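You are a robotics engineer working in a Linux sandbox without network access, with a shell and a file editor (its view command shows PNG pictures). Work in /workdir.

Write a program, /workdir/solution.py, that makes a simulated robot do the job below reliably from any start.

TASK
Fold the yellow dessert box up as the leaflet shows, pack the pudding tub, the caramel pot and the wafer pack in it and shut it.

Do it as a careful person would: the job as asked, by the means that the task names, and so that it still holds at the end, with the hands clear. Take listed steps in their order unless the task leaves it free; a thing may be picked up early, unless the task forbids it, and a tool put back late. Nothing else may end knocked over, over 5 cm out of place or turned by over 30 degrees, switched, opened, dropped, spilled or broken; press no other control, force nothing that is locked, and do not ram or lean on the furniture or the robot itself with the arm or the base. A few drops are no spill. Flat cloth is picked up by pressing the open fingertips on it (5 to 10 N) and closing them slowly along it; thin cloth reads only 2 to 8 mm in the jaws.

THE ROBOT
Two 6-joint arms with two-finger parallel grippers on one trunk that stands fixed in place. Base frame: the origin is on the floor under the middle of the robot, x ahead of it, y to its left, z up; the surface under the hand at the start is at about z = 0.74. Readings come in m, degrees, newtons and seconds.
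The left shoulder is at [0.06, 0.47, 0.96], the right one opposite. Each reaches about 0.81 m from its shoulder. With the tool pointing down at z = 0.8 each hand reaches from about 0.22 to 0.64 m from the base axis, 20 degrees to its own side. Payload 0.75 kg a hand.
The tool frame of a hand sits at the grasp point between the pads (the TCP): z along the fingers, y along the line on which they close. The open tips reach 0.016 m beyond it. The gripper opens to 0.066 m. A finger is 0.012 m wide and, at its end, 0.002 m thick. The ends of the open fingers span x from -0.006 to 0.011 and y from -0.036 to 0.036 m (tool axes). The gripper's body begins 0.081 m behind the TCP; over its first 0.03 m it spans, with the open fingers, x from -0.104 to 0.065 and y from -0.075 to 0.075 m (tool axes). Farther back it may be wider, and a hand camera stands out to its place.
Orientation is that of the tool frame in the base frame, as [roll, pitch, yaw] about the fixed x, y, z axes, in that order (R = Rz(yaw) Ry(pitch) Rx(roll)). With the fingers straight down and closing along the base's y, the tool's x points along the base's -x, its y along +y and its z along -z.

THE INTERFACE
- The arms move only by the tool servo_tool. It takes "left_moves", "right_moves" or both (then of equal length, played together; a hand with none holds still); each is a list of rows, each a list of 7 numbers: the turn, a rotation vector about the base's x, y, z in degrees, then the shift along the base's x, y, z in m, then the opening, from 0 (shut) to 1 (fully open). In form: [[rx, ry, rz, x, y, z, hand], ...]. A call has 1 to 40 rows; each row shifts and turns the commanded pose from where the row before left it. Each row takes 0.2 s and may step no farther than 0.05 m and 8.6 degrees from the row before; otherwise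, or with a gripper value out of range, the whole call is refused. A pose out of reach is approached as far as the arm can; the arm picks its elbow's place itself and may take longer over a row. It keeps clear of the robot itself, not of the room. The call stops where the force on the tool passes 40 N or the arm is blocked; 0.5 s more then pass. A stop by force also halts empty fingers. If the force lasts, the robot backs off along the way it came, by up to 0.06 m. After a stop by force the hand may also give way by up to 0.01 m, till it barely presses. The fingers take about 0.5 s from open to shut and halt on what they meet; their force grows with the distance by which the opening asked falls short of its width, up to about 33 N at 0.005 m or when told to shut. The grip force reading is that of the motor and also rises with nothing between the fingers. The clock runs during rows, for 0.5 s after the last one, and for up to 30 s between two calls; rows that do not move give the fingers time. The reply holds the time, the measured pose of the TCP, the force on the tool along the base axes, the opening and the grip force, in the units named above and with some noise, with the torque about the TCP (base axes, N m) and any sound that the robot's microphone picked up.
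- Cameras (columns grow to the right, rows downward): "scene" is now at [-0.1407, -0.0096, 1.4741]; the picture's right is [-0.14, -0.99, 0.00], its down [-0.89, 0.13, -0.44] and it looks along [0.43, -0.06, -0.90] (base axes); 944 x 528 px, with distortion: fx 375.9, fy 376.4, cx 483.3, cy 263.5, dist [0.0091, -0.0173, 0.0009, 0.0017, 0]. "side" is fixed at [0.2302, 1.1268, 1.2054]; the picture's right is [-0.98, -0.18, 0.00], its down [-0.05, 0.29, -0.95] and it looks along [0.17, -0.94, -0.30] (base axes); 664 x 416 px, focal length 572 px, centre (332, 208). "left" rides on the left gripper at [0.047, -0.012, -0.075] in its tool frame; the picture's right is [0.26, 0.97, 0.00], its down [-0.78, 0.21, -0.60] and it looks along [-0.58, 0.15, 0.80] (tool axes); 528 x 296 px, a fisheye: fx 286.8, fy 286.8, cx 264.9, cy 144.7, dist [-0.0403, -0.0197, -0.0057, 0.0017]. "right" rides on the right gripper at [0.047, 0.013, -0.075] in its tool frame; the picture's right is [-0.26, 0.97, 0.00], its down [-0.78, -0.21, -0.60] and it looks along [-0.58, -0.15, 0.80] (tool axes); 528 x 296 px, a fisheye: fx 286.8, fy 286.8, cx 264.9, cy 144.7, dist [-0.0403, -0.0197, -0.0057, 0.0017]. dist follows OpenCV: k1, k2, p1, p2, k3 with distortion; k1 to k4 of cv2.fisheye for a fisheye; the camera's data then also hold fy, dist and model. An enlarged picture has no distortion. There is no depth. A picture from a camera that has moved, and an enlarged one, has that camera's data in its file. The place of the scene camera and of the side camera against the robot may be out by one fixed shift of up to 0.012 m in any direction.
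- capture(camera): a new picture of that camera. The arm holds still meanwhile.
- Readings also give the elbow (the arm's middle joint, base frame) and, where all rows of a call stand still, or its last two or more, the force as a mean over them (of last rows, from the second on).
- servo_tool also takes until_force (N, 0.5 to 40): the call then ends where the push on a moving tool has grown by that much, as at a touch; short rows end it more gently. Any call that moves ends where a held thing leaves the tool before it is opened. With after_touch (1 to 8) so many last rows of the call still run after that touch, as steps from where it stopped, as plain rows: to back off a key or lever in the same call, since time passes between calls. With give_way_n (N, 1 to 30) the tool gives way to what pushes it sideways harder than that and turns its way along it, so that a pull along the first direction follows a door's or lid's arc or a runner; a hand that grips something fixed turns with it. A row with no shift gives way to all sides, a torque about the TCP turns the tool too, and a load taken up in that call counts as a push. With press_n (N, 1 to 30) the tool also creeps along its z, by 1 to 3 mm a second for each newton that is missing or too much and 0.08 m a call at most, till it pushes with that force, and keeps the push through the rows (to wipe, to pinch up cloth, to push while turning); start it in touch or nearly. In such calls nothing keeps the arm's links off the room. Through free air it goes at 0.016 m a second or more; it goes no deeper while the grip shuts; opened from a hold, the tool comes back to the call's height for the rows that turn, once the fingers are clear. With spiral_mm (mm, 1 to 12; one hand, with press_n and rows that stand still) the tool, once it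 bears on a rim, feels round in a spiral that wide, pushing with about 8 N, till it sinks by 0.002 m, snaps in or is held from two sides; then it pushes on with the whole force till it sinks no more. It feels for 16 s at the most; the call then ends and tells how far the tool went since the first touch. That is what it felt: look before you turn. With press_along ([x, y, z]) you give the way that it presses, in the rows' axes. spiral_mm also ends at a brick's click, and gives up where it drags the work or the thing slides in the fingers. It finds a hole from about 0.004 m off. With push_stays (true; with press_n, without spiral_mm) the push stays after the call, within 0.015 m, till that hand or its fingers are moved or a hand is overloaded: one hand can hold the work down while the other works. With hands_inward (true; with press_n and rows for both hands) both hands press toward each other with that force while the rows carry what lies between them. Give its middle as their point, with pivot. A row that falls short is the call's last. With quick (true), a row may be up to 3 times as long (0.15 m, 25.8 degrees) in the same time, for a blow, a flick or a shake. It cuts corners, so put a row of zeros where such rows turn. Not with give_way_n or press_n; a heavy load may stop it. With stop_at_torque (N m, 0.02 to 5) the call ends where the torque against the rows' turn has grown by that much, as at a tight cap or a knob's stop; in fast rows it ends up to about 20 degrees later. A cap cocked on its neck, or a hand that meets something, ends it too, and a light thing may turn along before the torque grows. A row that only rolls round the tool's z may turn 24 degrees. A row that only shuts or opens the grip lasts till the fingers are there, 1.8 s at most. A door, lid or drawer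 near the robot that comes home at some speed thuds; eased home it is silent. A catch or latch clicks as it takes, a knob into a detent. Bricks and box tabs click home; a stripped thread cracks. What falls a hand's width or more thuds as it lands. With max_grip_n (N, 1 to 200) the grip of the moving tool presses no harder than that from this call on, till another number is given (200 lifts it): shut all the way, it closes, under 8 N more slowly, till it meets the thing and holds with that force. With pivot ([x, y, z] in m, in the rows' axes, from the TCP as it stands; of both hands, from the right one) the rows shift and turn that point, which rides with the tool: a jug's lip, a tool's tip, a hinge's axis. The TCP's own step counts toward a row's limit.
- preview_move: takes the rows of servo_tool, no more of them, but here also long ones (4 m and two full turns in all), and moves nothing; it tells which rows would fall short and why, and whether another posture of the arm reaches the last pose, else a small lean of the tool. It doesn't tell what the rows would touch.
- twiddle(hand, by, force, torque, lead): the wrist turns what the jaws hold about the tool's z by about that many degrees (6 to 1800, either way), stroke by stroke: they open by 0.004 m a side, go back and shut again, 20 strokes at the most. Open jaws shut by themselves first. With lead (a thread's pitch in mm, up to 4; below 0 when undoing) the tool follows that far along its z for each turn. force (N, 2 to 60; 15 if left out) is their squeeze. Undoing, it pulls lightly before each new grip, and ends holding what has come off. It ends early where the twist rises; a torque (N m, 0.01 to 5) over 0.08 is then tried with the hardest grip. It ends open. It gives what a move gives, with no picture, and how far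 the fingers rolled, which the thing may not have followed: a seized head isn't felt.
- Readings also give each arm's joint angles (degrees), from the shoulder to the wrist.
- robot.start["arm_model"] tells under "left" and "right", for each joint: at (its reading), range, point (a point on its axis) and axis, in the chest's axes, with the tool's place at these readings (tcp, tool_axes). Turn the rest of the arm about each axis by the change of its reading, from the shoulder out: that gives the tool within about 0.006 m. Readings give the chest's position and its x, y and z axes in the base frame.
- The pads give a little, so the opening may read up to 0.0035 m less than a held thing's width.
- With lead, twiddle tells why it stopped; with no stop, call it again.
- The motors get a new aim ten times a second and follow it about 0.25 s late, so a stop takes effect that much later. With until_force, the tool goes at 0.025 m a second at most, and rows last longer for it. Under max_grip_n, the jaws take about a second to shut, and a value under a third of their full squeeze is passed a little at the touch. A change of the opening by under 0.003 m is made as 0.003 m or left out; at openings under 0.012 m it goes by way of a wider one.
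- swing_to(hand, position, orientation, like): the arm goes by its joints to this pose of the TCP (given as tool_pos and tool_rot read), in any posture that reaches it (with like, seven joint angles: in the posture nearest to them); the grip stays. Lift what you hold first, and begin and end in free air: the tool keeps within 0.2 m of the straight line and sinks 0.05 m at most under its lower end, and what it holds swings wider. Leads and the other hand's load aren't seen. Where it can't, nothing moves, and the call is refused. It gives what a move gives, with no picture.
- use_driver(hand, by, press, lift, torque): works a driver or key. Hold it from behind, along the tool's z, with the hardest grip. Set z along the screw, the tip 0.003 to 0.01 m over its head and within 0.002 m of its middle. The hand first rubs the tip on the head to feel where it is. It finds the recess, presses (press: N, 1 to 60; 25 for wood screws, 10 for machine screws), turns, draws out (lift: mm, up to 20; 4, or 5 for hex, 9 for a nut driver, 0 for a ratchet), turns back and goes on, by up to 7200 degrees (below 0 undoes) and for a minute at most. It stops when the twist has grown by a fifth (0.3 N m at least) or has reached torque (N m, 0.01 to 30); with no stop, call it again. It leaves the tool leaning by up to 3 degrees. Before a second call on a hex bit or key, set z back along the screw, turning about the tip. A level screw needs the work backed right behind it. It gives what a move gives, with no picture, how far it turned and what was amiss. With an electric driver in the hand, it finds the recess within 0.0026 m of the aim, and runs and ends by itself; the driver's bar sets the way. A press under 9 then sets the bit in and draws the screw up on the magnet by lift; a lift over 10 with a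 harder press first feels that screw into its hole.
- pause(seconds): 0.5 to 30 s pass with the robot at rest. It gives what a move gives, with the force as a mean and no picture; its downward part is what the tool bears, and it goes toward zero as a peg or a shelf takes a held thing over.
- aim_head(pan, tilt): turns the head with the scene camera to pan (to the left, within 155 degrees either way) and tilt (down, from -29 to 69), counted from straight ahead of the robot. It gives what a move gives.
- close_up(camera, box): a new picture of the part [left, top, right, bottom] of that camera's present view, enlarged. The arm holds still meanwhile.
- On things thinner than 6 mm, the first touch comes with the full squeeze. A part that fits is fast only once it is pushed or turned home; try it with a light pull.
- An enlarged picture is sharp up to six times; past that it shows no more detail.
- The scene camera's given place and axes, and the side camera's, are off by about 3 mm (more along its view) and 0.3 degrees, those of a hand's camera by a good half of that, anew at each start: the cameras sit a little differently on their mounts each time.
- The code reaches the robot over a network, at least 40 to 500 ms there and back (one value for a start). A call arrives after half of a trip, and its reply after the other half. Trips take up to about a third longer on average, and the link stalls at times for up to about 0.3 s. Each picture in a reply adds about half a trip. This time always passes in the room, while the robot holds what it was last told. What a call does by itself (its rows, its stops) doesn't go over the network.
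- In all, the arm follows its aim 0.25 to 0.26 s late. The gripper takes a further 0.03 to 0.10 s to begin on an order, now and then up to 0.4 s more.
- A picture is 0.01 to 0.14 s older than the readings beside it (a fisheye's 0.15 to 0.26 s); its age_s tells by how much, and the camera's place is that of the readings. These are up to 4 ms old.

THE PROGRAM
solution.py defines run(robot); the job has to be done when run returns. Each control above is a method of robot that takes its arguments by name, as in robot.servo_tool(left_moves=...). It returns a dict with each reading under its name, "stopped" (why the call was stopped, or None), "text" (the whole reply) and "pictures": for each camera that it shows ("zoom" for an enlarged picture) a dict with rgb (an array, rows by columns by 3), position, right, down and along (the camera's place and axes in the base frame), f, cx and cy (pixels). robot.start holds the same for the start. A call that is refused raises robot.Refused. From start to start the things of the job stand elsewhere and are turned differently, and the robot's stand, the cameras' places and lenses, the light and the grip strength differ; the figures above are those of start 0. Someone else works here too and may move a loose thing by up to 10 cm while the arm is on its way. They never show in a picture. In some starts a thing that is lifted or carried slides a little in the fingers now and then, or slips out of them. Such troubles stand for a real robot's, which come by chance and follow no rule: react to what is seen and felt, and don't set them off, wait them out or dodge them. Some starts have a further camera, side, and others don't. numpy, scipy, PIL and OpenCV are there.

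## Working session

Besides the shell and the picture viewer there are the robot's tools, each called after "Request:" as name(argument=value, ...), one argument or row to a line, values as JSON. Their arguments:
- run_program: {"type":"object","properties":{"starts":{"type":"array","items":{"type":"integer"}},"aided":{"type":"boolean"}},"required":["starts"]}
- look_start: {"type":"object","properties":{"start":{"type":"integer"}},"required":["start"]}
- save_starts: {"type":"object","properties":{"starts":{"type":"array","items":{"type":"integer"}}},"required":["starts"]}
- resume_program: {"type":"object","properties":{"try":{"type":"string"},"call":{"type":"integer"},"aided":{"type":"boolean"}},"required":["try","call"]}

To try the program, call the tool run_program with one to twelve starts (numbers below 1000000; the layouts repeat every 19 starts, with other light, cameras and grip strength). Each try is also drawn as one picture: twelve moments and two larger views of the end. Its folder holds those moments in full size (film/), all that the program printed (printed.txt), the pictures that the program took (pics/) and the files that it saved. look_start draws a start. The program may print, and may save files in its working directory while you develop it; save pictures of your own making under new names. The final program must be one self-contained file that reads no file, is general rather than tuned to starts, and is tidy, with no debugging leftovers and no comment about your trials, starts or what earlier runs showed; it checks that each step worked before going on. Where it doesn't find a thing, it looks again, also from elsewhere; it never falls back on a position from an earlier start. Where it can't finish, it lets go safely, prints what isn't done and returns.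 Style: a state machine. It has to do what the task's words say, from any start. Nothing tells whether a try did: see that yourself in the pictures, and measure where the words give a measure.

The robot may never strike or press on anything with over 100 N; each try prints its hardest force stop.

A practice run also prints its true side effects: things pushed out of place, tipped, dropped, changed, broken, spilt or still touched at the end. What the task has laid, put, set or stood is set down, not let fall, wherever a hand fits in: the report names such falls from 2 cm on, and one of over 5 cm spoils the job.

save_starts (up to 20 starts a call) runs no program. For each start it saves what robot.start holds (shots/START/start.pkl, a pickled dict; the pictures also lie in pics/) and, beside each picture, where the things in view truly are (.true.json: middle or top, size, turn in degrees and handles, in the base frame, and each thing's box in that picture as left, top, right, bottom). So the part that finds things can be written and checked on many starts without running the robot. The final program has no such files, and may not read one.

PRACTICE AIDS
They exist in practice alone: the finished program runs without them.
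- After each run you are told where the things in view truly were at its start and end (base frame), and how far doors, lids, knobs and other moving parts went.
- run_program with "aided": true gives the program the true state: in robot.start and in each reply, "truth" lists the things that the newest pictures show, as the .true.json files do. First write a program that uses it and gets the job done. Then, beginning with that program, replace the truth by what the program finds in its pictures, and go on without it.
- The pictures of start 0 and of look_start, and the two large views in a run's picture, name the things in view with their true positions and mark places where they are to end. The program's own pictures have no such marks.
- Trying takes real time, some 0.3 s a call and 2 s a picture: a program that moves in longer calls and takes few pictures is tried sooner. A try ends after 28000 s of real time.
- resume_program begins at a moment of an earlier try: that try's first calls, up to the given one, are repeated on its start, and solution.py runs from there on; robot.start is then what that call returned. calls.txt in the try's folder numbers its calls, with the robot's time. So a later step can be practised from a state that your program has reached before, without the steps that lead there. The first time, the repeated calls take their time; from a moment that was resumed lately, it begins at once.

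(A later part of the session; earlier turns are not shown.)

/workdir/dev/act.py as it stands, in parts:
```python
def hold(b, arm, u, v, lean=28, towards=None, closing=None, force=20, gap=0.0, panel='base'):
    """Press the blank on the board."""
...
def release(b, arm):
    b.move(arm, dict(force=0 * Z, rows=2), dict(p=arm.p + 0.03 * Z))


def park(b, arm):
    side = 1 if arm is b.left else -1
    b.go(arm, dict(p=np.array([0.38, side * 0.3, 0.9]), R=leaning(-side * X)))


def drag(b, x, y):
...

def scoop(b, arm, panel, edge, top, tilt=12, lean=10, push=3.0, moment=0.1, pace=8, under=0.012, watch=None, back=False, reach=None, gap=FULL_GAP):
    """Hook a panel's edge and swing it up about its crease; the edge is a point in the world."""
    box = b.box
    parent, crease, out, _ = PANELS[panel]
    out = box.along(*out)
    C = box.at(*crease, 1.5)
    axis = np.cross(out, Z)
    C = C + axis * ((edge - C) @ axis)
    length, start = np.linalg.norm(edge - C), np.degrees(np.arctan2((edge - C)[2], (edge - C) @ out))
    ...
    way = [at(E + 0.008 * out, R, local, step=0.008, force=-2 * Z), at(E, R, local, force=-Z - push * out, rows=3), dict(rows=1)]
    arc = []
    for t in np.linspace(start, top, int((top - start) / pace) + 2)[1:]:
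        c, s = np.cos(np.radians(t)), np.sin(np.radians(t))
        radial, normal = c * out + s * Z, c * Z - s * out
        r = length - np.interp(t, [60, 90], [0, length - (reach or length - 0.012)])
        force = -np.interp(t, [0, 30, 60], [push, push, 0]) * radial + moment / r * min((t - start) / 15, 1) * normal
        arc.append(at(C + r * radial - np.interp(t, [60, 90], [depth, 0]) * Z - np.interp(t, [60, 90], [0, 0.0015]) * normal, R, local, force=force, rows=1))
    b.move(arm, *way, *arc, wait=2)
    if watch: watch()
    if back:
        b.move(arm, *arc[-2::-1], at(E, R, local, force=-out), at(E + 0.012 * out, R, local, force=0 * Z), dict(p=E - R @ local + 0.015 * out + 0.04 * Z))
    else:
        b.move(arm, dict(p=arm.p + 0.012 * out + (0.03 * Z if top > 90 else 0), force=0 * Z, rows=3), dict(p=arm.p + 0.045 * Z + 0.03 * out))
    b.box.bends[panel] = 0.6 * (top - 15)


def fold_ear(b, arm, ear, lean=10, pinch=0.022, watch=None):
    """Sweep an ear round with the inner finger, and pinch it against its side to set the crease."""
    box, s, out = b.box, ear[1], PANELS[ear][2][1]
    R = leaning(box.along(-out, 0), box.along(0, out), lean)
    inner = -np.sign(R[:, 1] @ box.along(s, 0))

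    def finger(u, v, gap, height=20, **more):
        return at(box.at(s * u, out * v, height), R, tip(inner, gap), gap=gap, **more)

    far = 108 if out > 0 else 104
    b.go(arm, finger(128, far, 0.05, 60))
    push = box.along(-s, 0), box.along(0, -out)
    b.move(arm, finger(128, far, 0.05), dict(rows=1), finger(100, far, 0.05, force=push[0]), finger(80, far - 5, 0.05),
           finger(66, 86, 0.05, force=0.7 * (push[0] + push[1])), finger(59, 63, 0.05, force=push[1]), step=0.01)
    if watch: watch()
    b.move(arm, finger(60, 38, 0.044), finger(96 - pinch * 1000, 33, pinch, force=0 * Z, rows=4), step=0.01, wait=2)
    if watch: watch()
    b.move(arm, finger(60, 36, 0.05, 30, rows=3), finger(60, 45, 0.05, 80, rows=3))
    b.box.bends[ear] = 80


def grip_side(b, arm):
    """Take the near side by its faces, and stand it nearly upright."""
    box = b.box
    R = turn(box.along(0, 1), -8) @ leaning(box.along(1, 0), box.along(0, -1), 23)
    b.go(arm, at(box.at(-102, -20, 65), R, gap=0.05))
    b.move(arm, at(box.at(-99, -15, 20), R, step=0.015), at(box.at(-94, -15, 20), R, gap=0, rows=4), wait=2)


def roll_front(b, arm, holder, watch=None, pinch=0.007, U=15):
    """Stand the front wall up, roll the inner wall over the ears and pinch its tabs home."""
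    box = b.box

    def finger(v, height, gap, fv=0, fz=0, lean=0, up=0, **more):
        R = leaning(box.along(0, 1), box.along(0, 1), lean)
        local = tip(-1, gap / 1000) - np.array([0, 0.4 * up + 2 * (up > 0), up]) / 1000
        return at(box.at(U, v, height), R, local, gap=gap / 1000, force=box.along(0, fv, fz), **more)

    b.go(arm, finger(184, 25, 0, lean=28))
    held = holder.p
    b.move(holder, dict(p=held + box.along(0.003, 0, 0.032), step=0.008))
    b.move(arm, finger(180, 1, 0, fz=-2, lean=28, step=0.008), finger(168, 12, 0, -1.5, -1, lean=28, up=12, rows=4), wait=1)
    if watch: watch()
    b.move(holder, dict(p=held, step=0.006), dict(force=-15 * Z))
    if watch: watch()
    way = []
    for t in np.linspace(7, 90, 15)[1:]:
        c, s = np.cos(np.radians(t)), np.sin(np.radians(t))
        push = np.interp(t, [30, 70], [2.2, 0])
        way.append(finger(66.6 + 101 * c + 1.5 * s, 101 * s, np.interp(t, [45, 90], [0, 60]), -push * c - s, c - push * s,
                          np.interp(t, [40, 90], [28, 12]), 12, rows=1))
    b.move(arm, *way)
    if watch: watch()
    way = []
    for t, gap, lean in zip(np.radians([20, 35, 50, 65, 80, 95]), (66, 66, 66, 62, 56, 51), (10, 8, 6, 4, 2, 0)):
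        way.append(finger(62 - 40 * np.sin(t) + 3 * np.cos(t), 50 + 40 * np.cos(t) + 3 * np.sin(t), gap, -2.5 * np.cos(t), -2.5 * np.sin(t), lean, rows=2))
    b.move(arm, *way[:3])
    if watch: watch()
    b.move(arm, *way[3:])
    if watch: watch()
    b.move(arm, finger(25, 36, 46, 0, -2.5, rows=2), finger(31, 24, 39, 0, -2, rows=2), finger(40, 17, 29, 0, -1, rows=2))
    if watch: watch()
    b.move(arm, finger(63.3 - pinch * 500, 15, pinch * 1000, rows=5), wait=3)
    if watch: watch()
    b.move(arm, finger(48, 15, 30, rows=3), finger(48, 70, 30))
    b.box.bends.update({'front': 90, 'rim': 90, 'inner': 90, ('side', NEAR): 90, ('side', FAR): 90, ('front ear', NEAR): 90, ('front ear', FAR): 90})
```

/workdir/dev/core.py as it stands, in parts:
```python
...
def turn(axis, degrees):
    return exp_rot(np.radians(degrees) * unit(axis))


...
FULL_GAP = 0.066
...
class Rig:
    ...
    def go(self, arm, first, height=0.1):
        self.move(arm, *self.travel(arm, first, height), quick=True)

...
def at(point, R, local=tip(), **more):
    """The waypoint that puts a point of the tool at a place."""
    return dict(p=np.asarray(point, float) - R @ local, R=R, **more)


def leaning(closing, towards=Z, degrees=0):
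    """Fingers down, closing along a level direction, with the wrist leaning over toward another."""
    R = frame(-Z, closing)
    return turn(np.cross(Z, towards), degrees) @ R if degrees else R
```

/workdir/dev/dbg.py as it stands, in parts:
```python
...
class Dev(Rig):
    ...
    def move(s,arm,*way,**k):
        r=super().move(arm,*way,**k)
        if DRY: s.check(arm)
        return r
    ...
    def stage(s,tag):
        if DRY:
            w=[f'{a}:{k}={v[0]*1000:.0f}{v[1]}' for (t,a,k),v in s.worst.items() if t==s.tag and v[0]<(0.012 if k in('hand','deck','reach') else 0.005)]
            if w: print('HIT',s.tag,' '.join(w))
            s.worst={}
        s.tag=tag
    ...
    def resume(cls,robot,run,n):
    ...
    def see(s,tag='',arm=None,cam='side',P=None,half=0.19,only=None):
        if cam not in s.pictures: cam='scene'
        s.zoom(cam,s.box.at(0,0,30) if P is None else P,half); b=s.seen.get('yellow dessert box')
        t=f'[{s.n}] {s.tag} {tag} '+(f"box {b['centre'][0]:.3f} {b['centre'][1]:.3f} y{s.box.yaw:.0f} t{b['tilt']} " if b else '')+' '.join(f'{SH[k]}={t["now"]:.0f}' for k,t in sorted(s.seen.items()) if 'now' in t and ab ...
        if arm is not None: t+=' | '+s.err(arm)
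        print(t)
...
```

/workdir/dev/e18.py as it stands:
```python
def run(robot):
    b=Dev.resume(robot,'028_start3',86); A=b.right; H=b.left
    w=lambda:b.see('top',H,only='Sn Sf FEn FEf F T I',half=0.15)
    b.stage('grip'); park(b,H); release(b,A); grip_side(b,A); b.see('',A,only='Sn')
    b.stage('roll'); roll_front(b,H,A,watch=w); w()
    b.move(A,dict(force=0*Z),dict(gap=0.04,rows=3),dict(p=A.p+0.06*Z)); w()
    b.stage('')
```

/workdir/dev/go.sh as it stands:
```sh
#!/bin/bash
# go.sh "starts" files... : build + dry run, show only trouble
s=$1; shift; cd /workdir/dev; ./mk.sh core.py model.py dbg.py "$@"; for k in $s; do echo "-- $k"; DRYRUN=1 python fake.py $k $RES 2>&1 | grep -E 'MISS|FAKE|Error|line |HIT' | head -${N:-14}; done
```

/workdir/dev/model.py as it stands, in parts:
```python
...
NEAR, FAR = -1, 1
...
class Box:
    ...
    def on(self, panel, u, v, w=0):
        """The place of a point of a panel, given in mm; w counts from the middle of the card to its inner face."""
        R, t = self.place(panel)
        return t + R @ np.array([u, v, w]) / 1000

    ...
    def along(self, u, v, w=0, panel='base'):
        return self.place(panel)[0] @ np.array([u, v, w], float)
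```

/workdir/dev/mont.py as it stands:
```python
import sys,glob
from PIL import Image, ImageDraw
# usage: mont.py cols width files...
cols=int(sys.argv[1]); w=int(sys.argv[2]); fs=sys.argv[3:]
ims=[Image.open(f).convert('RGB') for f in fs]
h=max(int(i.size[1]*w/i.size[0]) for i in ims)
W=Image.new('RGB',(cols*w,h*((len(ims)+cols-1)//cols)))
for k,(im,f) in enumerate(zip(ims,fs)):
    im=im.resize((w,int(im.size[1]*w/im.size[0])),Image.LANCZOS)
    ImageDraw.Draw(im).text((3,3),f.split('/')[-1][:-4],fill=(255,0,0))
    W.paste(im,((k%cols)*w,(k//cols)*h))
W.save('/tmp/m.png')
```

View /tmp/m.png

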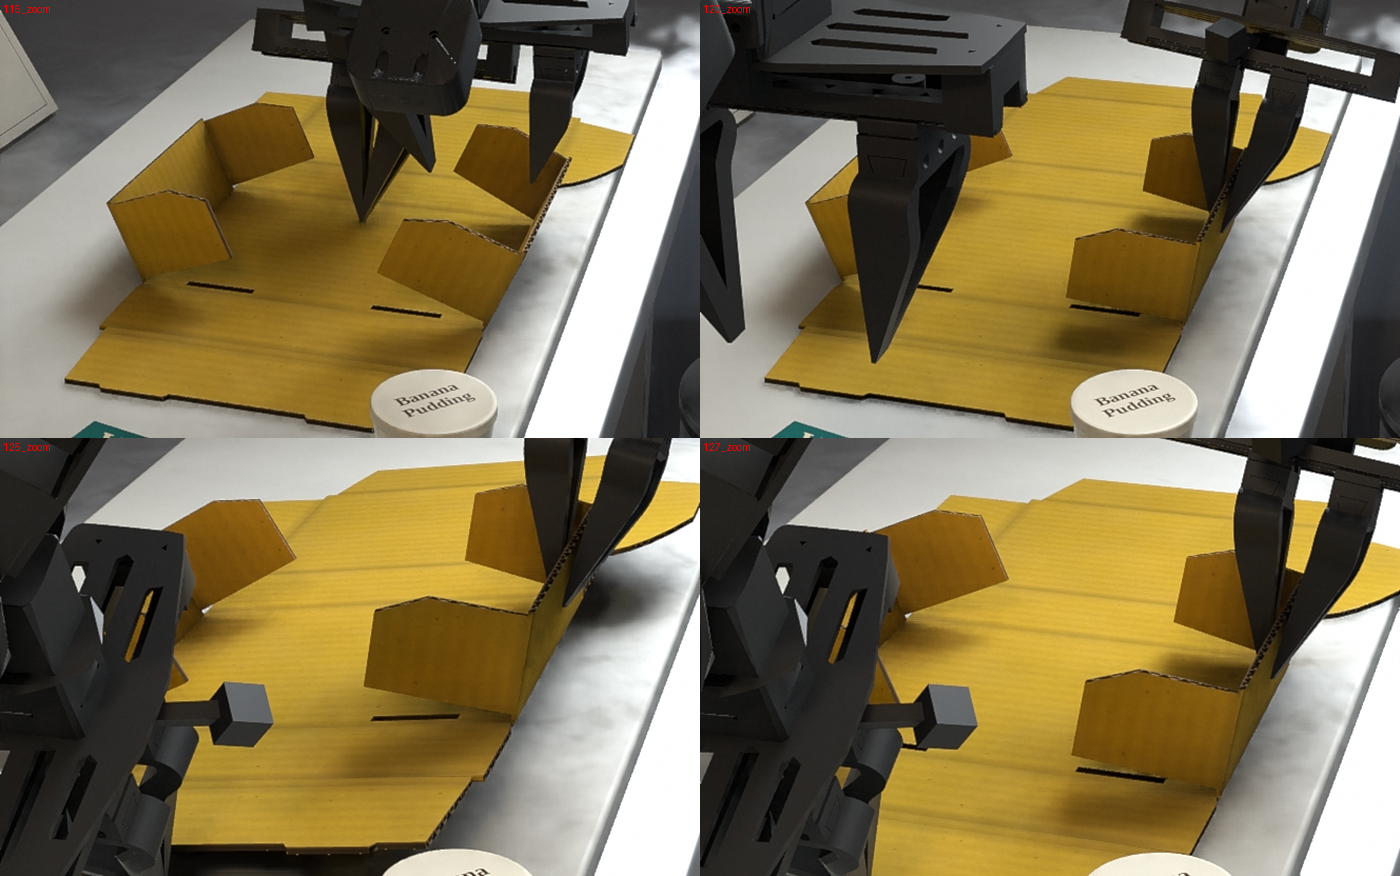

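```bash
cd /workdir/dev; python - <<'E'
s=open('act.py').read()
s=s.replace("reach=None, gap=FULL_GAP):","reach=None, gap=FULL_GAP, hooked=None):")
s=s.replace("    b.move(arm, *way, *arc, wait=2)\n","    if hooked:\n        b.move(arm, *way)\n        hooked()\n        way = []\n    b.move(arm, *way, *arc, wait=2)\n")
a=s.index("    b.go(arm, finger(184, 25, 0, lean=28))"); e=s.index("    b.move(arm, *way)\n    if watch: watch()\n    way = []\n    for t, gap")
s=s[:a]+'''    start = box.bends['front']
    c, s = np.cos(np.radians(start)), np.sin(np.radians(start))
    b.go(arm, finger(66.6 + 101 * c + 15, 101 * s, 0, lean=28, up=12), height=0.13)
    way = []
    for t in np.linspace(start, 90, 9):
        c, s = np.cos(np.radians(t)), np.sin(np.radians(t))
        push = np.interp(t, [30, 70], [1.5, 0])
        way.append(finger(66.6 + 101 * c + 1.5 * s, 101 * s, np.interp(t, [45, 90], [0, 60]), -push * c - 0.5 * s, 0.5 * c - push * s,
                          np.interp(t, [50, 90], [28, 12]), 12, rows=1 if way else 3))
'''+s[e:]
s+='''

def raise_front(b, arm, holder, watch=None, U=0):
    """Tilt the blank by its near side, hook the front edge, and swing the front wall up."""
    box, held = b.box, holder.p
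    b.move(holder, dict(p=held + box.along(0.003, 0, 0.04), step=0.008, force=box.along(0, 0.7)))

    def lower():
        if watch: watch()
        b.move(holder, dict(p=held, step=0.008, force=box.along(0, 1.5)), dict(force=box.along(0, 1, -15)))
        if watch: watch()

    scoop(b, arm, 'front', box.at(U, 168, 1.5 + (91.5 - U) * 0.21), 100, tilt=15, lean=0, push=2.2, under=-0.002, hooked=lower, watch=watch, pace=6)
'''
open('act.py','w').write(s)
open('e19.py','w').write('''def run(robot):
    b=Dev.resume(robot,'031_start3',91); A=b.right; H=b.left
    w=lambda:b.see('top',H,only='Sn Sf FEn FEf F T I',half=0.15,cam='scene')
    b.stage('raise'); raise_front(b,H,A,watch=w); w()
    b.stage('roll'); roll_front(b,H,A,watch=w); w()
    b.move(A,dict(force=0*Z),dict(gap=0.04,rows=3),dict(p=A.p+0.06*Z)); park(b,H); b.see()
    b.stage('')
''')
E
RES="031_start3 91" ./go.sh 3 act.py e19.py
```

```text
-- 3
HIT raise r:wrist=4@-96,-22,33/125 r:('side', -1)=2@-96,-22,33/125
HIT roll l:reach=3@17,47,65/51 r:wrist=4@-96,-22,33/125 r:('side', -1)=2@-96,-22,33/125
```

Request:
resume_program(
  try="031_start3",
  call=91,
  aided=true,
)

```text
start 3: the program ran to its end; ended at 223 s after 29 calls; force stops 0; side effects: none; picture: runs/032_start3/film.png
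truly, at the start (base frame, m): yellow dessert box middle [0.445, -0.038, 0.757], turned -179.0 degrees; pudding tub middle [0.307, 0.147, 0.772], turned -135.0 degrees; yellow dessert box inside top [0.445, -0.04, 0.759], turned -179.0 degrees; caramel pot middle [0.568, 0.239, 0.772], turned 138.0 degrees; wafer pack middle [0.409, 0.225, 0.772], turned 167.0 degrees; yellow dessert box right side middle [0.329, -0.039, 0.757], turned to 0.0 degrees (shut 90.0, open 0.0); yellow dessert box right back ear middle [0.33, -0.13, 0.757], turned to 0.0 degrees (shut 90.0, open 0.0); yellow dessert box back wall middle [0.446, -0.129, 0.757], turned to -0.0 degrees (shut 90.0, open 0.0); yellow dessert box right front ear middle [0.328, 0.053, 0.757], turned to -0.0 degrees (shut 90.0, open 0.0); white prep board middle [0.445, -0.04, 0.748], turned -89.0 degrees; yellow dessert box right lid wing middle [0.342, -0.218, 0.757], turned to 0.0 degrees (shut 90.0, open 0.0); yellow dessert box front wall middle [0.444, 0.053, 0.757], turned to -0.0 degrees (shut 90.0, open 0.0); yellow dessert box wall top middle [0.444, 0.08, 0.757], turned to -0.0 degrees (shut 90.0, open 0.0); yellow dessert box lid middle [0.447, -0.214, 0.757], turned to 0.0 degrees (shut 90.0, open 0.0); yellow dessert box inner wall middle [0.443, 0.107, 0.757], turned to 0.0 degrees (shut 90.0, open 0.0); yellow dessert box left side middle [0.561, -0.037, 0.757], turned to 0.0 degrees (shut 90.0, open 0.0)
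truly, at the end (base frame, m): yellow dessert box middle [0.407, -0.067, 0.757], turned 178.0 degrees; pudding tub middle [0.307, 0.147, 0.772], turned -135.0 degrees; yellow dessert box inside top [0.407, -0.068, 0.759], turned 178.0 degrees; caramel pot middle [0.568, 0.239, 0.772], turned 138.0 degrees; wafer pack middle [0.409, 0.225, 0.772], turned 167.0 degrees; yellow dessert box right side middle [0.306, -0.063, 0.78], turned to 67.9 degrees (shut 90.0, open 0.0); yellow dessert box right front ear middle [0.336, 0.003, 0.791], turned to 82.6 degrees (shut 90.0, open 0.0); yellow dessert box right back ear middle [0.329, -0.13, 0.79], turned to 83.0 degrees (shut 90.0, open 0.0); yellow dessert box inner wall middle [0.411, 0.023, 0.827], turned to 4.4 degrees (shut 90.0, open 0.0); yellow dessert box wall top middle [0.411, 0.027, 0.801], turned to 39.2 degrees (shut 90.0, open 0.0); yellow dessert box front wall middle [0.41, 0.013, 0.777], turned to 55.4 degrees (shut 90.0, open 0.0); yellow dessert box back wall middle [0.403, -0.157, 0.757], turned to -0.0 degrees (shut 90.0, open 0.0); white prep board middle [0.445, -0.04, 0.748], turned -89.0 degrees; yellow dessert box left front ear middle [0.482, -0.002, 0.79], turned to 80.7 degrees (shut 90.0, open 0.0); yellow dessert box left back ear middle [0.479, -0.136, 0.789], turned to 83.4 degrees (shut 90.0, open 0.0); yellow dessert box right lid wing middle [0.295, -0.241, 0.758], turned to 0.1 degrees (shut 90.0, open 0.0)
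truly, parts that move: yellow dessert box right side turns from 90 (shut) to 0 (open) degrees: 0 at the start, 0 to 81.2 on the way, 67.9 at the end; yellow dessert box right back ear turns from 90 (shut) to 0 (open) degrees: 0 at the start, 0 to 83.1 on the way, 83 at the end; yellow dessert box back wall turns from 90 (shut) to 0 (open) degrees: -0 at the start, -0.3 to -0 on the way, -0 at the end; yellow dessert box right front ear turns from 90 (shut) to 0 (open) degrees: -0 at the start, -0 to 145.9 on the way, 82.6 at the end; yellow dessert box right lid wing turns from 90 (shut) to 0 (open) degrees: 0 at the start, 0 to 0.1 on the way, 0.1 at the end; yellow dessert box front wall turns from 90 (shut) to 0 (open) degrees: -0 at the start, -0.7 to 98.4 on the way, 55.4 at the end; yellow dessert box wall top turns from 90 (shut) to 0 (open) degrees: -0 at the start, -0.2 to 73.6 on the way, 39.2 at the end; yellow dessert box lid turns from 90 (shut) to 0 (open) degrees: 0 at the start, 0 to 0 on the way, -0 at the end
[98] raise top box 0.409 -0.046 y0 t12 FEf=80 Sf=67 FEn=82 Sn=69 | e[-6 -6 -1] r[0 0 0] F[-7 10  4] g66.0/0
[100] raise top box 0.406 -0.046 y-1 t0 F=8 I=3 FEf=80 Sf=67 FEn=82 Sn=80 T=4 | e[-6 -8  0] r[-1  0  0] F[-6  8  2] g66.0/0
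[102] raise top box 0.406 -0.046 y-1 t0 F=93 I=8 FEf=98 Sf=67 FEn=107 Sn=79 T=9 | e[-5 -3  3] r[0 0 0] F[-13  18  -1] g66.0/0
[104] raise top box 0.406 -0.046 y-1 t0 F=46 FEf=81 Sf=67 FEn=82 Sn=79 | e[-1 -2  1] r[0 0 1] F[ 11 -15   0] g66.0/0
[107] roll top box 0.406 -0.046 y-1 t0 F=85 I=3 FEf=87 Sf=66 FEn=88 Sn=80 T=4 | e[3 3 4] r[1 0 1] F[-7  8  2] g60.2/0
[109] roll top box 0.406 -0.046 y-1 t0 F=98 I=13 FEf=111 Sf=66 FEn=145 Sn=79 T=24 | e[1 1 3] r[0 0 0] F[-9 16  2] g65.1/0
[111] roll top box 0.406 -0.046 y-1 t0 F=98 I=13 FEf=129 Sf=75 FEn=146 Sn=78 T=54 | e[ 2  2 12] r[ 0 -1  1] F[-14  18  10] g50.7/0
[113] roll top box 0.406 -0.047 y-1 t0 F=98 I=15 FEf=132 Sf=76 FEn=142 Sn=78 T=56 | e[  0 -16  41] r[-3 -2  0] F[ 5 -8 20] g28.7/0
[115] roll top box 0.406 -0.046 y-1 t0 F=84 I=16 FEf=123 Sf=79 FEn=122 Sn=80 T=74 | e[  0 -23  42] r[-4 -3  0] F[  9 -17  16] g8.3/4
[117] roll top box 0.406 -0.047 y-1 t0 F=79 I=7 FEf=91 Sf=71 FEn=87 Sn=80 T=53 | e[1 0 8] r[ 0 -1  1] F[-8  9 -2] g29.9/0
[120] roll  box 0.407 -0.067 y-2 t0 F=55 I=4 BEf=83 FEf=81 BEn=83 FEn=83 Sn=68 T=39
```

```bash
cd /workdir/dev; python mont.py 3 520 $(ls ../runs/032_start3/pics/*zoom.png | sed -n '3p;5,9p'); ls ../runs/032_start3/film
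```

```text
00_167s.png
01_178s.png
02_178s.png
03_187s.png
04_187s.png
05_198s.png
06_198s.png
07_211s.png
08_211s.png
09_223s.png
10_223s.png
11_223s.png
```

View /tmp/m.png

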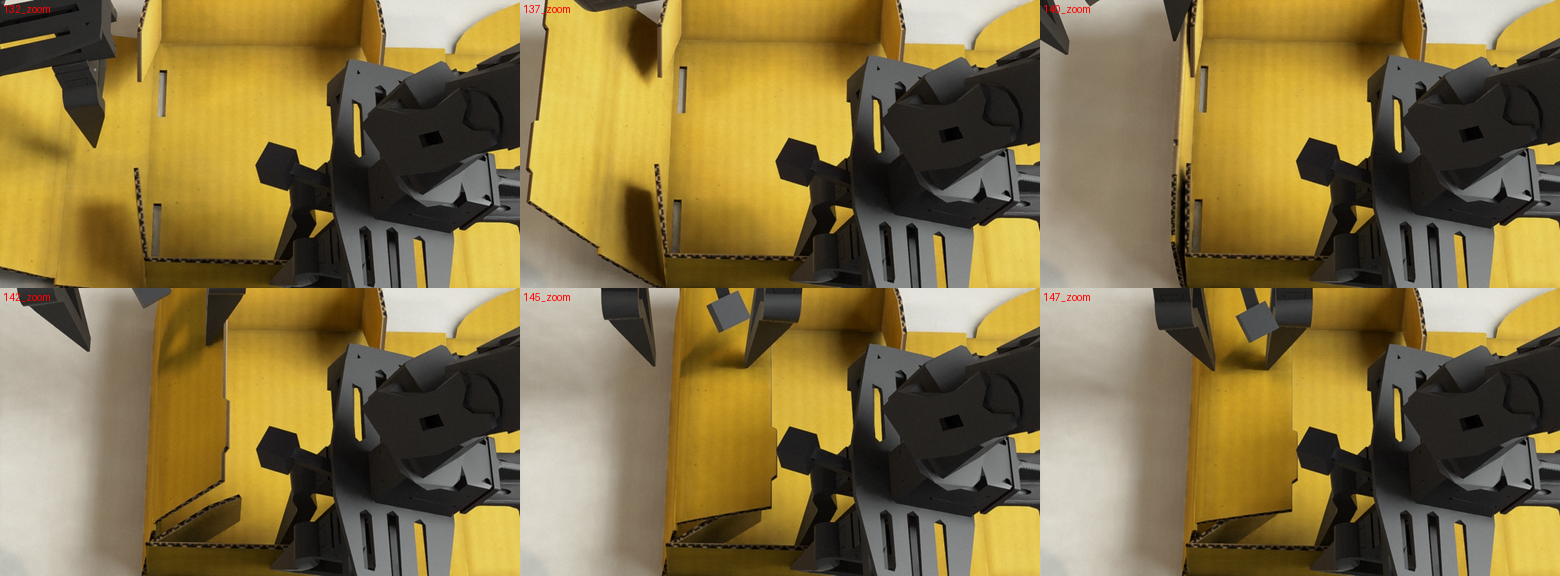

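```bash
cd /workdir
grep -l -E "Sn=1[3-9]|Sf=1[3-9]" runs/*/printed.txt; for r in runs/013* runs/014* runs/015*; do echo $r; cut -c1-170 $r/printed.txt | tail -14; done
```

```text
runs/022_start0/printed.txt
runs/023_start3/printed.txt
runs/023_start6/printed.txt
runs/024_start3/printed.txt
runs/026_start3/printed.txt
runs/013_start6
   T ([0.445, -0.065, 0.757], -175.0, 0) {}
   T ([0.45, -0.065, 0.757], -174.0, 0) {'right side': 45.2}
[19]  right err [-10.8  -1.9  -9.5] rot [-0.8  1.   0.1] F [-9.2, -9.9, -0.5] op 0.0659
   T ([0.457, -0.064, 0.758], -172.0, 0) {'right side': 64.7}
[21]  right err [-0.3 -4.9 -7. ] rot [-0.6  0.1 -0.4] F [5.3, 10.2, -5.6] op 0.0659
   T ([0.459, -0.064, 0.757], -172.0, 0) {'right side': 43.7}
[23]  right err [-10.1   3.6  -3. ] rot [-0.1  0.4  0.9] F [-8.9, -7.8, 4.1] op 0.0659
   T ([0.459, -0.064, 0.757], -172.0, 0) {'right side': 96.8}
[25]  right err [-1.7 -4.4 -6.4] rot [-1.1  0.1 -0.1] F [4.0, 8.6, -7.1] op 0.0659
   T ([0.459, -0.064, 0.757], -172.0, 0) {'right side': 61.9}
[27]  right err [-9.9  1.9 -4.2] rot [-0.1  0.5  0.5] F [-9.5, -8.8, 2.7] op 0.0659
   T ([0.459, -0.064, 0.757], -172.0, 0) {'right side': 125.4}
[29]  right err [-2.3 -4.3 -6.1] rot [-0.7  0.  -0.3] F [3.5, 9.2, -5.9] op 0.0659
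   T ([0.459, -0.064, 0.757], -172.0, 0) {'right side': 80.6}
runs/014_start6
   T ([0.459, -0.064, 0.757], -172.0, 0) {'right side': 64.1}
[33]  right err [-13.7   3.6  -3. ] rot [-0.5  0.3  1.1] F [-14.3, -11.7, 7.9] op 0.0659
   T ([0.462, -0.062, 0.757], -171.0, 0) {'right side': 135.8, 'right front ear': -2.2, 'right back ear': -2.2}
   T ([0.462, -0.062, 0.757], -171.0, 0) {'right side': 70.5, 'right back ear': -1.2, 'right front ear': -1.1}
[39]  right err [ 0.1  3.2 20. ] rot [ 0.  -1.9  0.6] F [-16.5, -16.2, 28.6] op 0.0641
   T ([0.465, -0.059, 0.757], -170.0, 0) {'right side': 151.5, 'right back ear': -42.3, 'right front ear': -42.4}
   T ([0.465, -0.059, 0.757], -170.0, 0) {'right side': 83.2, 'right back ear': -32.6, 'right front ear': -32.5}
[45]  right err [ 3.3 -0.5 15.7] rot [ 0.4 -1.7 -0.1] F [-11.7, -9.2, 23.5] op 0.0645
   T ([0.467, -0.058, 0.757], -170.0, 0) {'right side': 160.6, 'right back ear': -78.1, 'right front ear': -78.2}
   T ([0.467, -0.058, 0.757], -170.0, 0) {'right side': 96.1, 'right back ear': -44.8, 'right front ear': -44.8}
   T ([0.466, -0.058, 0.757], -170.0, 0) {'right side': 96.1, 'right back ear': -44.8, 'right front ear': -44.8}
runs/015_start6
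tilt 45 0.02 land [1.2 1.4 6.1]
[53]  right err [14.9  9.4  0. ] rot [-0.1  0.3  1.4] F [-15.5, -12.7, 6.7] op 0.0659
   T ([0.536, -0.057, 0.758], -169.0, 0) {'right side': 0.6}
[55]  right err [15.4  9.3 -5.9] rot [-0.2  0.5  1.5] F [-4.6, 6.5, -6.6] op 0.0659
   T ([0.536, -0.057, 0.758], -169.0, 0) {'right side': 0.6}
[57]  right err [31.1 -2.9 -2.6] rot [ 0.   0.3 -0.4] F [3.9, 4.6, -6.7] op 0.0659
   T ([0.537, -0.057, 0.758], -168.0, 0) {}
tilt 45 0.035 land [2.1 3.3 5.7]
[65]  right err [28.4 14.3  0.3] rot [ 0.3 -0.1  1.8] F [-15.0, -11.2, 10.5] op 0.0659
   T ([0.562, -0.043, 0.758], -158.0, 0) {'back wall': 0.5}
[67]  right err [30.  11.6 -5.7] rot [-0.3  0.6  1.6] F [-5.4, 1.9, -0.7] op 0.0659
   T ([0.562, -0.043, 0.758], -158.0, 0) {'back wall': 0.5}
[69]  right err [ 31.9   7.2 -10.9] rot [-0.5  0.8  1.2] F [-1.4, 5.4, -4.6] op 0.0659
   T ([0.562, -0.043, 0.758], -158.0, 0) {'back wall': 0.5}
```

```bash
cd /workdir/dev; cat > e20.py <<'E'
def run(robot):
    b=Dev.resume(robot,'032_start3',104); A=b.right; H=b.left; box=b.box
    w=lambda:b.see('top',H,only='Sn Sf FEn FEf F T I',half=0.15,cam='scene')
    b.stage('up'); C=box.at(-91.5,0,1.5); T=turn(box.along(0,1),12)
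    b.move(A,dict(p=C+T@(A.p-C),R=T@A.R,rows=4),wait=2); w()
    b.stage('roll'); roll_front(b,H,A,watch=w,U=20); w()
    b.stage('')
E
RES="032_start3 104" ./go.sh 3 act.py e20.py
```

```text
-- 3
HIT up r:('side', -1)=2@-92,-20,33/118
HIT roll l:hand=1@23,50,39/50 l:reach=-2@23,46,65/50 l:lim=5@23,47,51/50
```

```bash
cd /workdir/dev; python - <<'E'
s=open('act.py').read()
s=s.replace("(10, 8, 6, 4, 2, 0)):","(14, 14, 14, 14, 14, 14)):")
s=s.replace("finger(25, 36, 46, 0, -2.5, rows=2), finger(31, 24, 39, 0, -2, rows=2), finger(40, 17, 29, 0, -1, rows=2)","finger(25, 36, 46, 0, -2.5, 13, rows=2), finger(31, 24, 39, 0, -2, 10, rows=2), finger(40, 17, 29, 0, -1, 6, rows=2)")
open('act.py','w').write(s)
E
sed -i 's/U=20/U=12/' e20.py; RES="032_start3 104" ./go.sh 3 act.py e20.py
```

```text
-- 3
HIT up r:('side', -1)=2@-92,-20,33/118
HIT roll l:hand=9@15,62,30/50 l:reach=12@15,62,85/50
```

Request:
resume_program(
  try="032_start3",
  call=104,
  aided=true,
)

```text
start 3: the program ran to its end; ended at 229 s after 15 calls; force stops 0; side effects: gift box inner is still touched; gift box right side is still touched; picture: runs/033_start3/film.png
truly, at the start (base frame, m): yellow dessert box middle [0.445, -0.038, 0.757], turned -179.0 degrees; pudding tub middle [0.307, 0.147, 0.772], turned -135.0 degrees; yellow dessert box inside top [0.445, -0.04, 0.759], turned -179.0 degrees; caramel pot middle [0.568, 0.239, 0.772], turned 138.0 degrees; wafer pack middle [0.409, 0.225, 0.772], turned 167.0 degrees; yellow dessert box right side middle [0.329, -0.039, 0.757], turned to 0.0 degrees (shut 90.0, open 0.0); yellow dessert box right back ear middle [0.33, -0.13, 0.757], turned to 0.0 degrees (shut 90.0, open 0.0); yellow dessert box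 back wall middle [0.446, -0.129, 0.757], turned to -0.0 degrees (shut 90.0, open 0.0); yellow dessert box right front ear middle [0.328, 0.053, 0.757], turned to -0.0 degrees (shut 90.0, open 0.0); white prep board middle [0.445, -0.04, 0.748], turned -89.0 degrees; yellow dessert box right lid wing middle [0.342, -0.218, 0.757], turned to 0.0 degrees (shut 90.0, open 0.0); yellow dessert box front wall middle [0.444, 0.053, 0.757], turned to -0.0 degrees (shut 90.0, open 0.0); yellow dessert box wall top middle [0.444, 0.08, 0.757], turned to -0.0 degrees (shut 90.0, open 0.0); yellow dessert box lid middle [0.447, -0.214, 0.757], turned to 0.0 degrees (shut 90.0, open 0.0); yellow dessert box inner wall middle [0.443, 0.107, 0.757], turned to 0.0 degrees (shut 90.0, open 0.0); yellow dessert box left side middle [0.561, -0.037, 0.757], turned to 0.0 degrees (shut 90.0, open 0.0)
truly, at the end (base frame, m): yellow dessert box middle [0.407, -0.046, 0.757], turned 180.0 degrees; pudding tub middle [0.307, 0.147, 0.772], turned -135.0 degrees; yellow dessert box inside top [0.407, -0.047, 0.759], turned 180.0 degrees; caramel pot middle [0.568, 0.239, 0.772], turned 138.0 degrees; wafer pack middle [0.409, 0.225, 0.772], turned 167.0 degrees; yellow dessert box right side middle [0.316, -0.045, 0.782], turned to 91.9 degrees (shut 90.0, open 0.0); yellow dessert box inner wall middle [0.407, 0.017, 0.817], turned to 53.5 degrees (shut 90.0, open 0.0); yellow dessert box wall top middle [0.407, 0.04, 0.805], turned to 39.2 degrees (shut 90.0, open 0.0); yellow dessert box right back ear middle [0.343, -0.112, 0.781], turned to 83.1 degrees (shut 90.0, open 0.0); yellow dessert box front wall middle [0.407, 0.031, 0.78], turned to 65.7 degrees (shut 90.0, open 0.0);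 yellow dessert box left front ear middle [0.477, 0.021, 0.788], turned to 82.4 degrees (shut 90.0, open 0.0); yellow dessert box right front ear middle [0.346, 0.018, 0.781], turned to 89.7 degrees (shut 90.0, open 0.0); white prep board middle [0.445, -0.04, 0.748], turned -89.0 degrees; yellow dessert box back wall middle [0.406, -0.136, 0.757], turned to 0.0 degrees (shut 90.0, open 0.0); yellow dessert box left side middle [0.505, -0.046, 0.781], turned to 75.2 degrees (shut 90.0, open 0.0); yellow dessert box left back ear middle [0.478, -0.112, 0.788], turned to 83.4 degrees (shut 90.0, open 0.0)
truly, parts that move: yellow dessert box right side turns from 90 (shut) to 0 (open) degrees: 0 at the start, 0 to 92 on the way, 91.9 at the end; yellow dessert box right back ear turns from 90 (shut) to 0 (open) degrees: 0 at the start, 0 to 83.1 on the way, 83.1 at the end; yellow dessert box back wall turns from 90 (shut) to 0 (open) degrees: -0 at the start, -0.3 to -0 on the way, 0 at the end; yellow dessert box right front ear turns from 90 (shut) to 0 (open) degrees: -0 at the start, -0 to 106.8 on the way, 89.7 at the end; yellow dessert box right lid wing turns from 90 (shut) to 0 (open) degrees: 0 at the start, 0 to 0.1 on the way, 0.1 at the end; yellow dessert box front wall turns from 90 (shut) to 0 (open) degrees: -0 at the start, -0.7 to 93.2 on the way, 65.7 at the end; yellow dessert box wall top turns from 90 (shut) to 0 (open) degrees: -0 at the start, -0.2 to 66.5 on the way, 39.2 at the end; yellow dessert box lid turns from 90 (shut) to 0 (open) degrees: 0 at the start, 0 to 0 on the way, -0 at the end
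[106] up top box 0.405 -0.046 y-1 t0 F=45 FEf=81 FEn=88 Sn=92 | e[ 0 -1  0] r[0 0 1] F[ 10 -13   0] g66.0/0
[109] roll top box 0.406 -0.046 y-1 t0 F=85 I=4 FEf=88 Sf=66 FEn=90 Sn=92 T=4 | e[3 3 3] r[0 0 1] F[-8 11  1] g60.2/0
[111] roll top box 0.406 -0.046 y-1 t0 F=91 I=13 FEf=106 Sf=67 FEn=90 Sn=92 T=40 | e[-1  0  0] r[0 1 1] F[-12  16   2] g65.3/0
[113] roll top box 0.406 -0.046 y-1 t0 F=90 I=18 FEf=124 Sf=81 FEn=90 Sn=92 T=66 | e[ 2 -1  7] r[0 0 0] F[-9 11  8] g49.8/0
[115] roll top box 0.406 -0.046 y-1 t0 F=91 I=42 FEf=126 Sf=92 FEn=90 Sn=92 T=60 | e[ 3 -6 29] r[-1 -2  0] F[-8 12 22] g38.9/24
[117] roll top box 0.407 -0.046 y-1 t0 F=90 I=57 FEf=124 Sf=92 FEn=90 Sn=92 T=49 | e[  4 -13  30] r[-2 -3  0] F[-7 10 17] g37.2/20
[119] roll top box 0.407 -0.046 y0 t0 F=66 I=54 FEf=82 Sf=75 FEn=90 Sn=92 T=39 | e[-1  1  0] r[1 0 1] F[ 1 -1 -4] g30.3/0
```

```bash
cd /workdir/dev; python mont.py 3 520 $(ls ../runs/033_start3/pics/*zoom.png | sed -n '3,7p') ../runs/033_start3/film/11*.png
```

```text
(no output)
```

View /tmp/m.png

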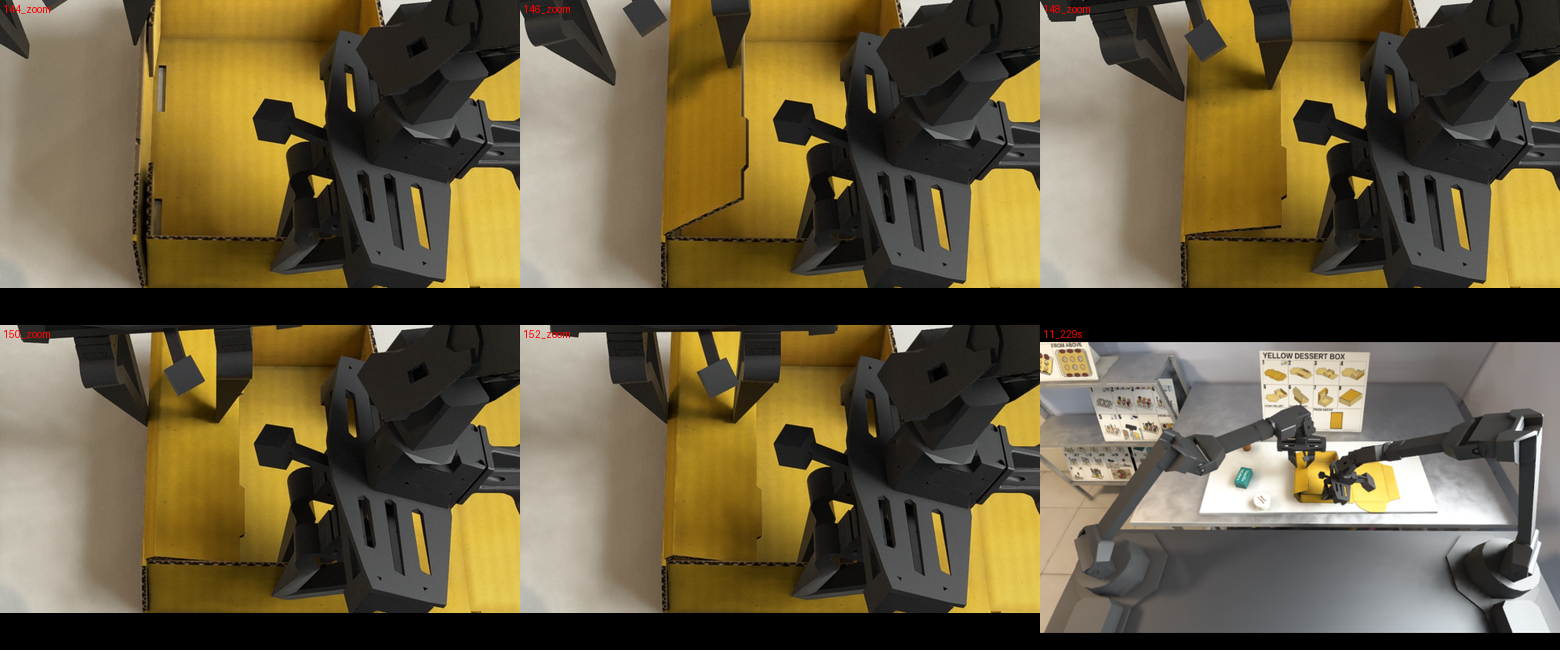

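```bash
cd /workdir
cd dev; python - <<'E'
s=open('act.py').read()
s=s.replace("gap=FULL_GAP, hooked=None):","gap=FULL_GAP, hooked=None, press=0):")
s=s.replace("    if hooked:\n","    if press:\n        arc.append(dict(force=press * normal))\n    if hooked:\n")
s=s.replace("        b.move(arm, dict(p=arm.p + 0.012 * out + (0.03 * Z if top > 90 else 0), force=0 * Z, rows=3), dict(p=arm.p + 0.045 * Z + 0.03 * out))",
"        if press:\n            b.move(arm, dict(force=normal), *arc[-3:-8:-1])\n        b.move(arm, dict(p=arm.p + 0.012 * out + (0.03 * Z if top > 90 else 0), force=0 * Z, rows=3), dict(p=arm.p + 0.045 * Z + 0.03 * out))")
s=s.replace("turn(box.along(0, 1), -8) @ leaning(box.along(1, 0), box.along(0, -1), 23)","leaning(box.along(1, 0), box.along(0, -1), 23)")
s=s.replace("box.at(-102, -20, 65)","box.at(-96, -25, 65)").replace("box.at(-99, -15, 20)","box.at(-94, -22, 20)").replace("box.at(-94, -15, 20)","box.at(-91.5, -22, 20)")
open('act.py','w').write(s)
open('e21.py','w').write('''def run(robot):
    b=Dev.resume(robot,'024_start3',49); A=b.right; H=b.left
    for s in NEAR,FAR:
        b.stage(f'side{s}'); scoop(b,A,('side',s),b.box.on(('side',s),s*139.7,-38),150,lean=10 if s<0 else 18,under=0,press=10 if s<0 else 15,watch=lambda:b.see('top',A))
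        b.see('rest')
    b.stage('')
''')
E
RES="024_start3 49" ./go.sh 3 act.py e21.py
```

```text
-- 3
HIT side-1 r:hand=8@-31,-39,43/138
```

Request:
resume_program(
  try="024_start3",
  call=49,
  aided=true,
)

```text
start 3: the program ran to its end; ended at 133 s after 16 calls; force stops 0; side effects: gift box is still touched; picture: runs/034_start3/film.png
truly, at the start (base frame, m): yellow dessert box middle [0.445, -0.038, 0.757], turned -179.0 degrees; pudding tub middle [0.307, 0.147, 0.772], turned -135.0 degrees; yellow dessert box inside top [0.445, -0.04, 0.759], turned -179.0 degrees; caramel pot middle [0.568, 0.239, 0.772], turned 138.0 degrees; wafer pack middle [0.409, 0.225, 0.772], turned 167.0 degrees; yellow dessert box right side middle [0.329, -0.039, 0.757], turned to 0.0 degrees (shut 90.0, open 0.0); yellow dessert box right back ear middle [0.33, -0.13, 0.757], turned to 0.0 degrees (shut 90.0, open 0.0); yellow dessert box back wall middle [0.446, -0.129, 0.757], turned to -0.0 degrees (shut 90.0, open 0.0); yellow dessert box right front ear middle [0.328, 0.053, 0.757], turned to -0.0 degrees (shut 90.0, open 0.0); white prep board middle [0.445, -0.04, 0.748], turned -89.0 degrees; yellow dessert box right lid wing middle [0.342, -0.218, 0.757], turned to 0.0 degrees (shut 90.0, open 0.0); yellow dessert box front wall middle [0.444, 0.053, 0.757], turned to -0.0 degrees (shut 90.0, open 0.0); yellow dessert box wall top middle [0.444, 0.08, 0.757], turned to -0.0 degrees (shut 90.0, open 0.0); yellow dessert box lid middle [0.447, -0.214, 0.757], turned to 0.0 degrees (shut 90.0, open 0.0); yellow dessert box inner wall middle [0.443, 0.107, 0.757], turned to 0.0 degrees (shut 90.0, open 0.0); yellow dessert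 box left side middle [0.561, -0.037, 0.757], turned to 0.0 degrees (shut 90.0, open 0.0)
truly, at the end (base frame, m): yellow dessert box middle [0.411, -0.084, 0.757], turned -180.0 degrees; pudding tub middle [0.307, 0.147, 0.772], turned -135.0 degrees; yellow dessert box inside top [0.411, -0.086, 0.759], turned -180.0 degrees; caramel pot middle [0.568, 0.239, 0.772], turned 138.0 degrees; wafer pack middle [0.409, 0.225, 0.772], turned 167.0 degrees; yellow dessert box front wall middle [0.411, 0.006, 0.758], turned to 0.1 degrees (shut 90.0, open 0.0); white prep board middle [0.445, -0.04, 0.748], turned -89.0 degrees; yellow dessert box wall top middle [0.411, 0.034, 0.758], turned to -0.0 degrees (shut 90.0, open 0.0); yellow dessert box right side middle [0.316, -0.085, 0.781], turned to 81.3 degrees (shut 90.0, open 0.0); yellow dessert box left side middle [0.507, -0.084, 0.781], turned to 79.0 degrees (shut 90.0, open 0.0); yellow dessert box right front ear middle [0.305, 0.006, 0.78], turned to -22.6 degrees (shut 90.0, open 0.0); yellow dessert box left back ear middle [0.51, -0.174, 0.781], turned to -5.7 degrees (shut 90.0, open 0.0); yellow dessert box inner wall middle [0.411, 0.061, 0.758], turned to -0.0 degrees (shut 90.0, open 0.0); yellow dessert box left front ear middle [0.51, 0.008, 0.781], turned to -5.8 degrees (shut 90.0, open 0.0); yellow dessert box back wall middle [0.411, -0.175, 0.758], turned to 0.0 degrees (shut 90.0, open 0.0); yellow dessert box right back ear middle [0.306, -0.173, 0.78], turned to -22.6 degrees (shut 90.0, open 0.0)
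truly, parts that move: yellow dessert box right side turns from 90 (shut) to 0 (open) degrees: 0 at the start, 0 to 151 on the way, 81.3 at the end; yellow dessert box right back ear turns from 90 (shut) to 0 (open) degrees: 0 at the start, -42.5 to 0 on the way, -22.6 at the end; yellow dessert box back wall turns from 90 (shut) to 0 (open) degrees: -0 at the start, -0 to 0.1 on the way, 0 at the end; yellow dessert box right front ear turns from 90 (shut) to 0 (open) degrees: -0 at the start, -42.6 to -0 on the way, -22.6 at the end; yellow dessert box right lid wing turns from 90 (shut) to 0 (open) degrees: 0 at the start, 0 to 0 on the way, 0 at the end; yellow dessert box front wall turns from 90 (shut) to 0 (open) degrees: -0 at the start, -0 to 0.1 on the way, 0.1 at the end; yellow dessert box wall top turns from 90 (shut) to 0 (open) degrees: -0 at the start, -0 to -0 on the way, -0 at the end; yellow dessert box lid turns from 90 (shut) to 0 (open) degrees: 0 at the start, -0.1 to 0 on the way, -0.1 at the end
[55] side-1 top box 0.414 -0.083 y1 t0 Sf=70 BEn=-42 FEn=-43 Sn=151 | e[ 5 -1  2] r[-1 -1  1] F[-14  -5  13] g66.0/0
[58] side-1 rest box 0.414 -0.083 y2 t0 Sf=70 BEn=-23 FEn=-23 Sn=81
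[62] side1 top box 0.411 -0.084 y0 t0 BEf=-18 FEf=-18 Sf=143 BEn=-23 FEn=-23 Sn=81 | e[-4  3  3] r[-2 -2  3] F[14  5  7] g66.0/1
[65] side1 rest box 0.411 -0.084 y0 t0 BEf=-6 FEf=-6 Sf=79 BEn=-23 FEn=-23 Sn=81
```

```bash
cd /workdir/dev; python - <<'E'
s=open('act.py').read()
s=s.replace("b.go(arm, finger(128, far, 0.05, 60))","b.go(arm, finger(130, far - 4, 0.05, 60))")
s=s.replace("b.move(arm, finger(128, far, 0.05), dict(rows=1), finger(100, far, 0.05, force=push[0]), finger(80, far - 5, 0.05),\n           finger(66, 86, 0.05, force=0.7 * (push[0] + push[1])), finger(59, 63, 0.05, force=push[1]), step=0.01)",
"b.move(arm, finger(130, far - 4, 0.05), dict(rows=1), finger(96, far, 0.05, force=push[0]), finger(76, far - 5, 0.05),\n           finger(62, 86, 0.05, force=0.7 * (push[0] + push[1])), finger(55, 63, 0.05, force=push[1]), step=0.01)")
s=s.replace("finger(60, 38, 0.044), finger(96 - pinch * 1000, 33, pinch","finger(57, 38, 0.044), finger(95 - pinch * 1000, 33, pinch").replace("finger(60, 36, 0.05, 30, rows=3), finger(60, 45, 0.05, 80, rows=3)","finger(57, 36, 0.05, 30, rows=3), finger(57, 45, 0.05, 80, rows=3)")
s=s.replace("pinch=0.007, U=15","pinch=0.007, U=12")
open('act.py','w').write(s)
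open('e22.py','w').write('''def run(robot):
    b=Dev.resume(robot,'034_start3',65); A=b.right; H=b.left
    for s in FAR,NEAR:
        b.stage(f'bear{s}'); fold_ear(b,A,('back ear',s),lean=15)
    b.stage('swap'); release(b,H); park(b,H); drag(b,0.405,-0.04); b.see(); hold(b,A,0,-38,lean=26,towards=(0,-1))
    for s in FAR,NEAR:
        b.stage(f'fear{s}'); fold_ear(b,H,('front ear',s),lean=28 if s>0 else 15)
    w=lambda:b.see('top',H,only='Sn Sf FEn FEf F T I',half=0.15,cam='scene')
    b.stage('grip'); park(b,H); release(b,A); grip_side(b,A); b.see('',A)
    b.stage('raise'); raise_front(b,H,A); w()
    b.stage('roll'); roll_front(b,H,A,watch=w); w()
    b.stage('')
''')
E
RES="034_start3 65" ./go.sh 3 act.py e22.py
```

```text
-- 3
HIT fear1 l:('front ear', 1)=1@79,47,32/117
HIT fear-1 l:deck=8@-155,110,34/140
HIT grip r:('side', -1)=2@-92,-30,33/116
HIT raise r:('side', -1)=2@-91,-30,33/116
```

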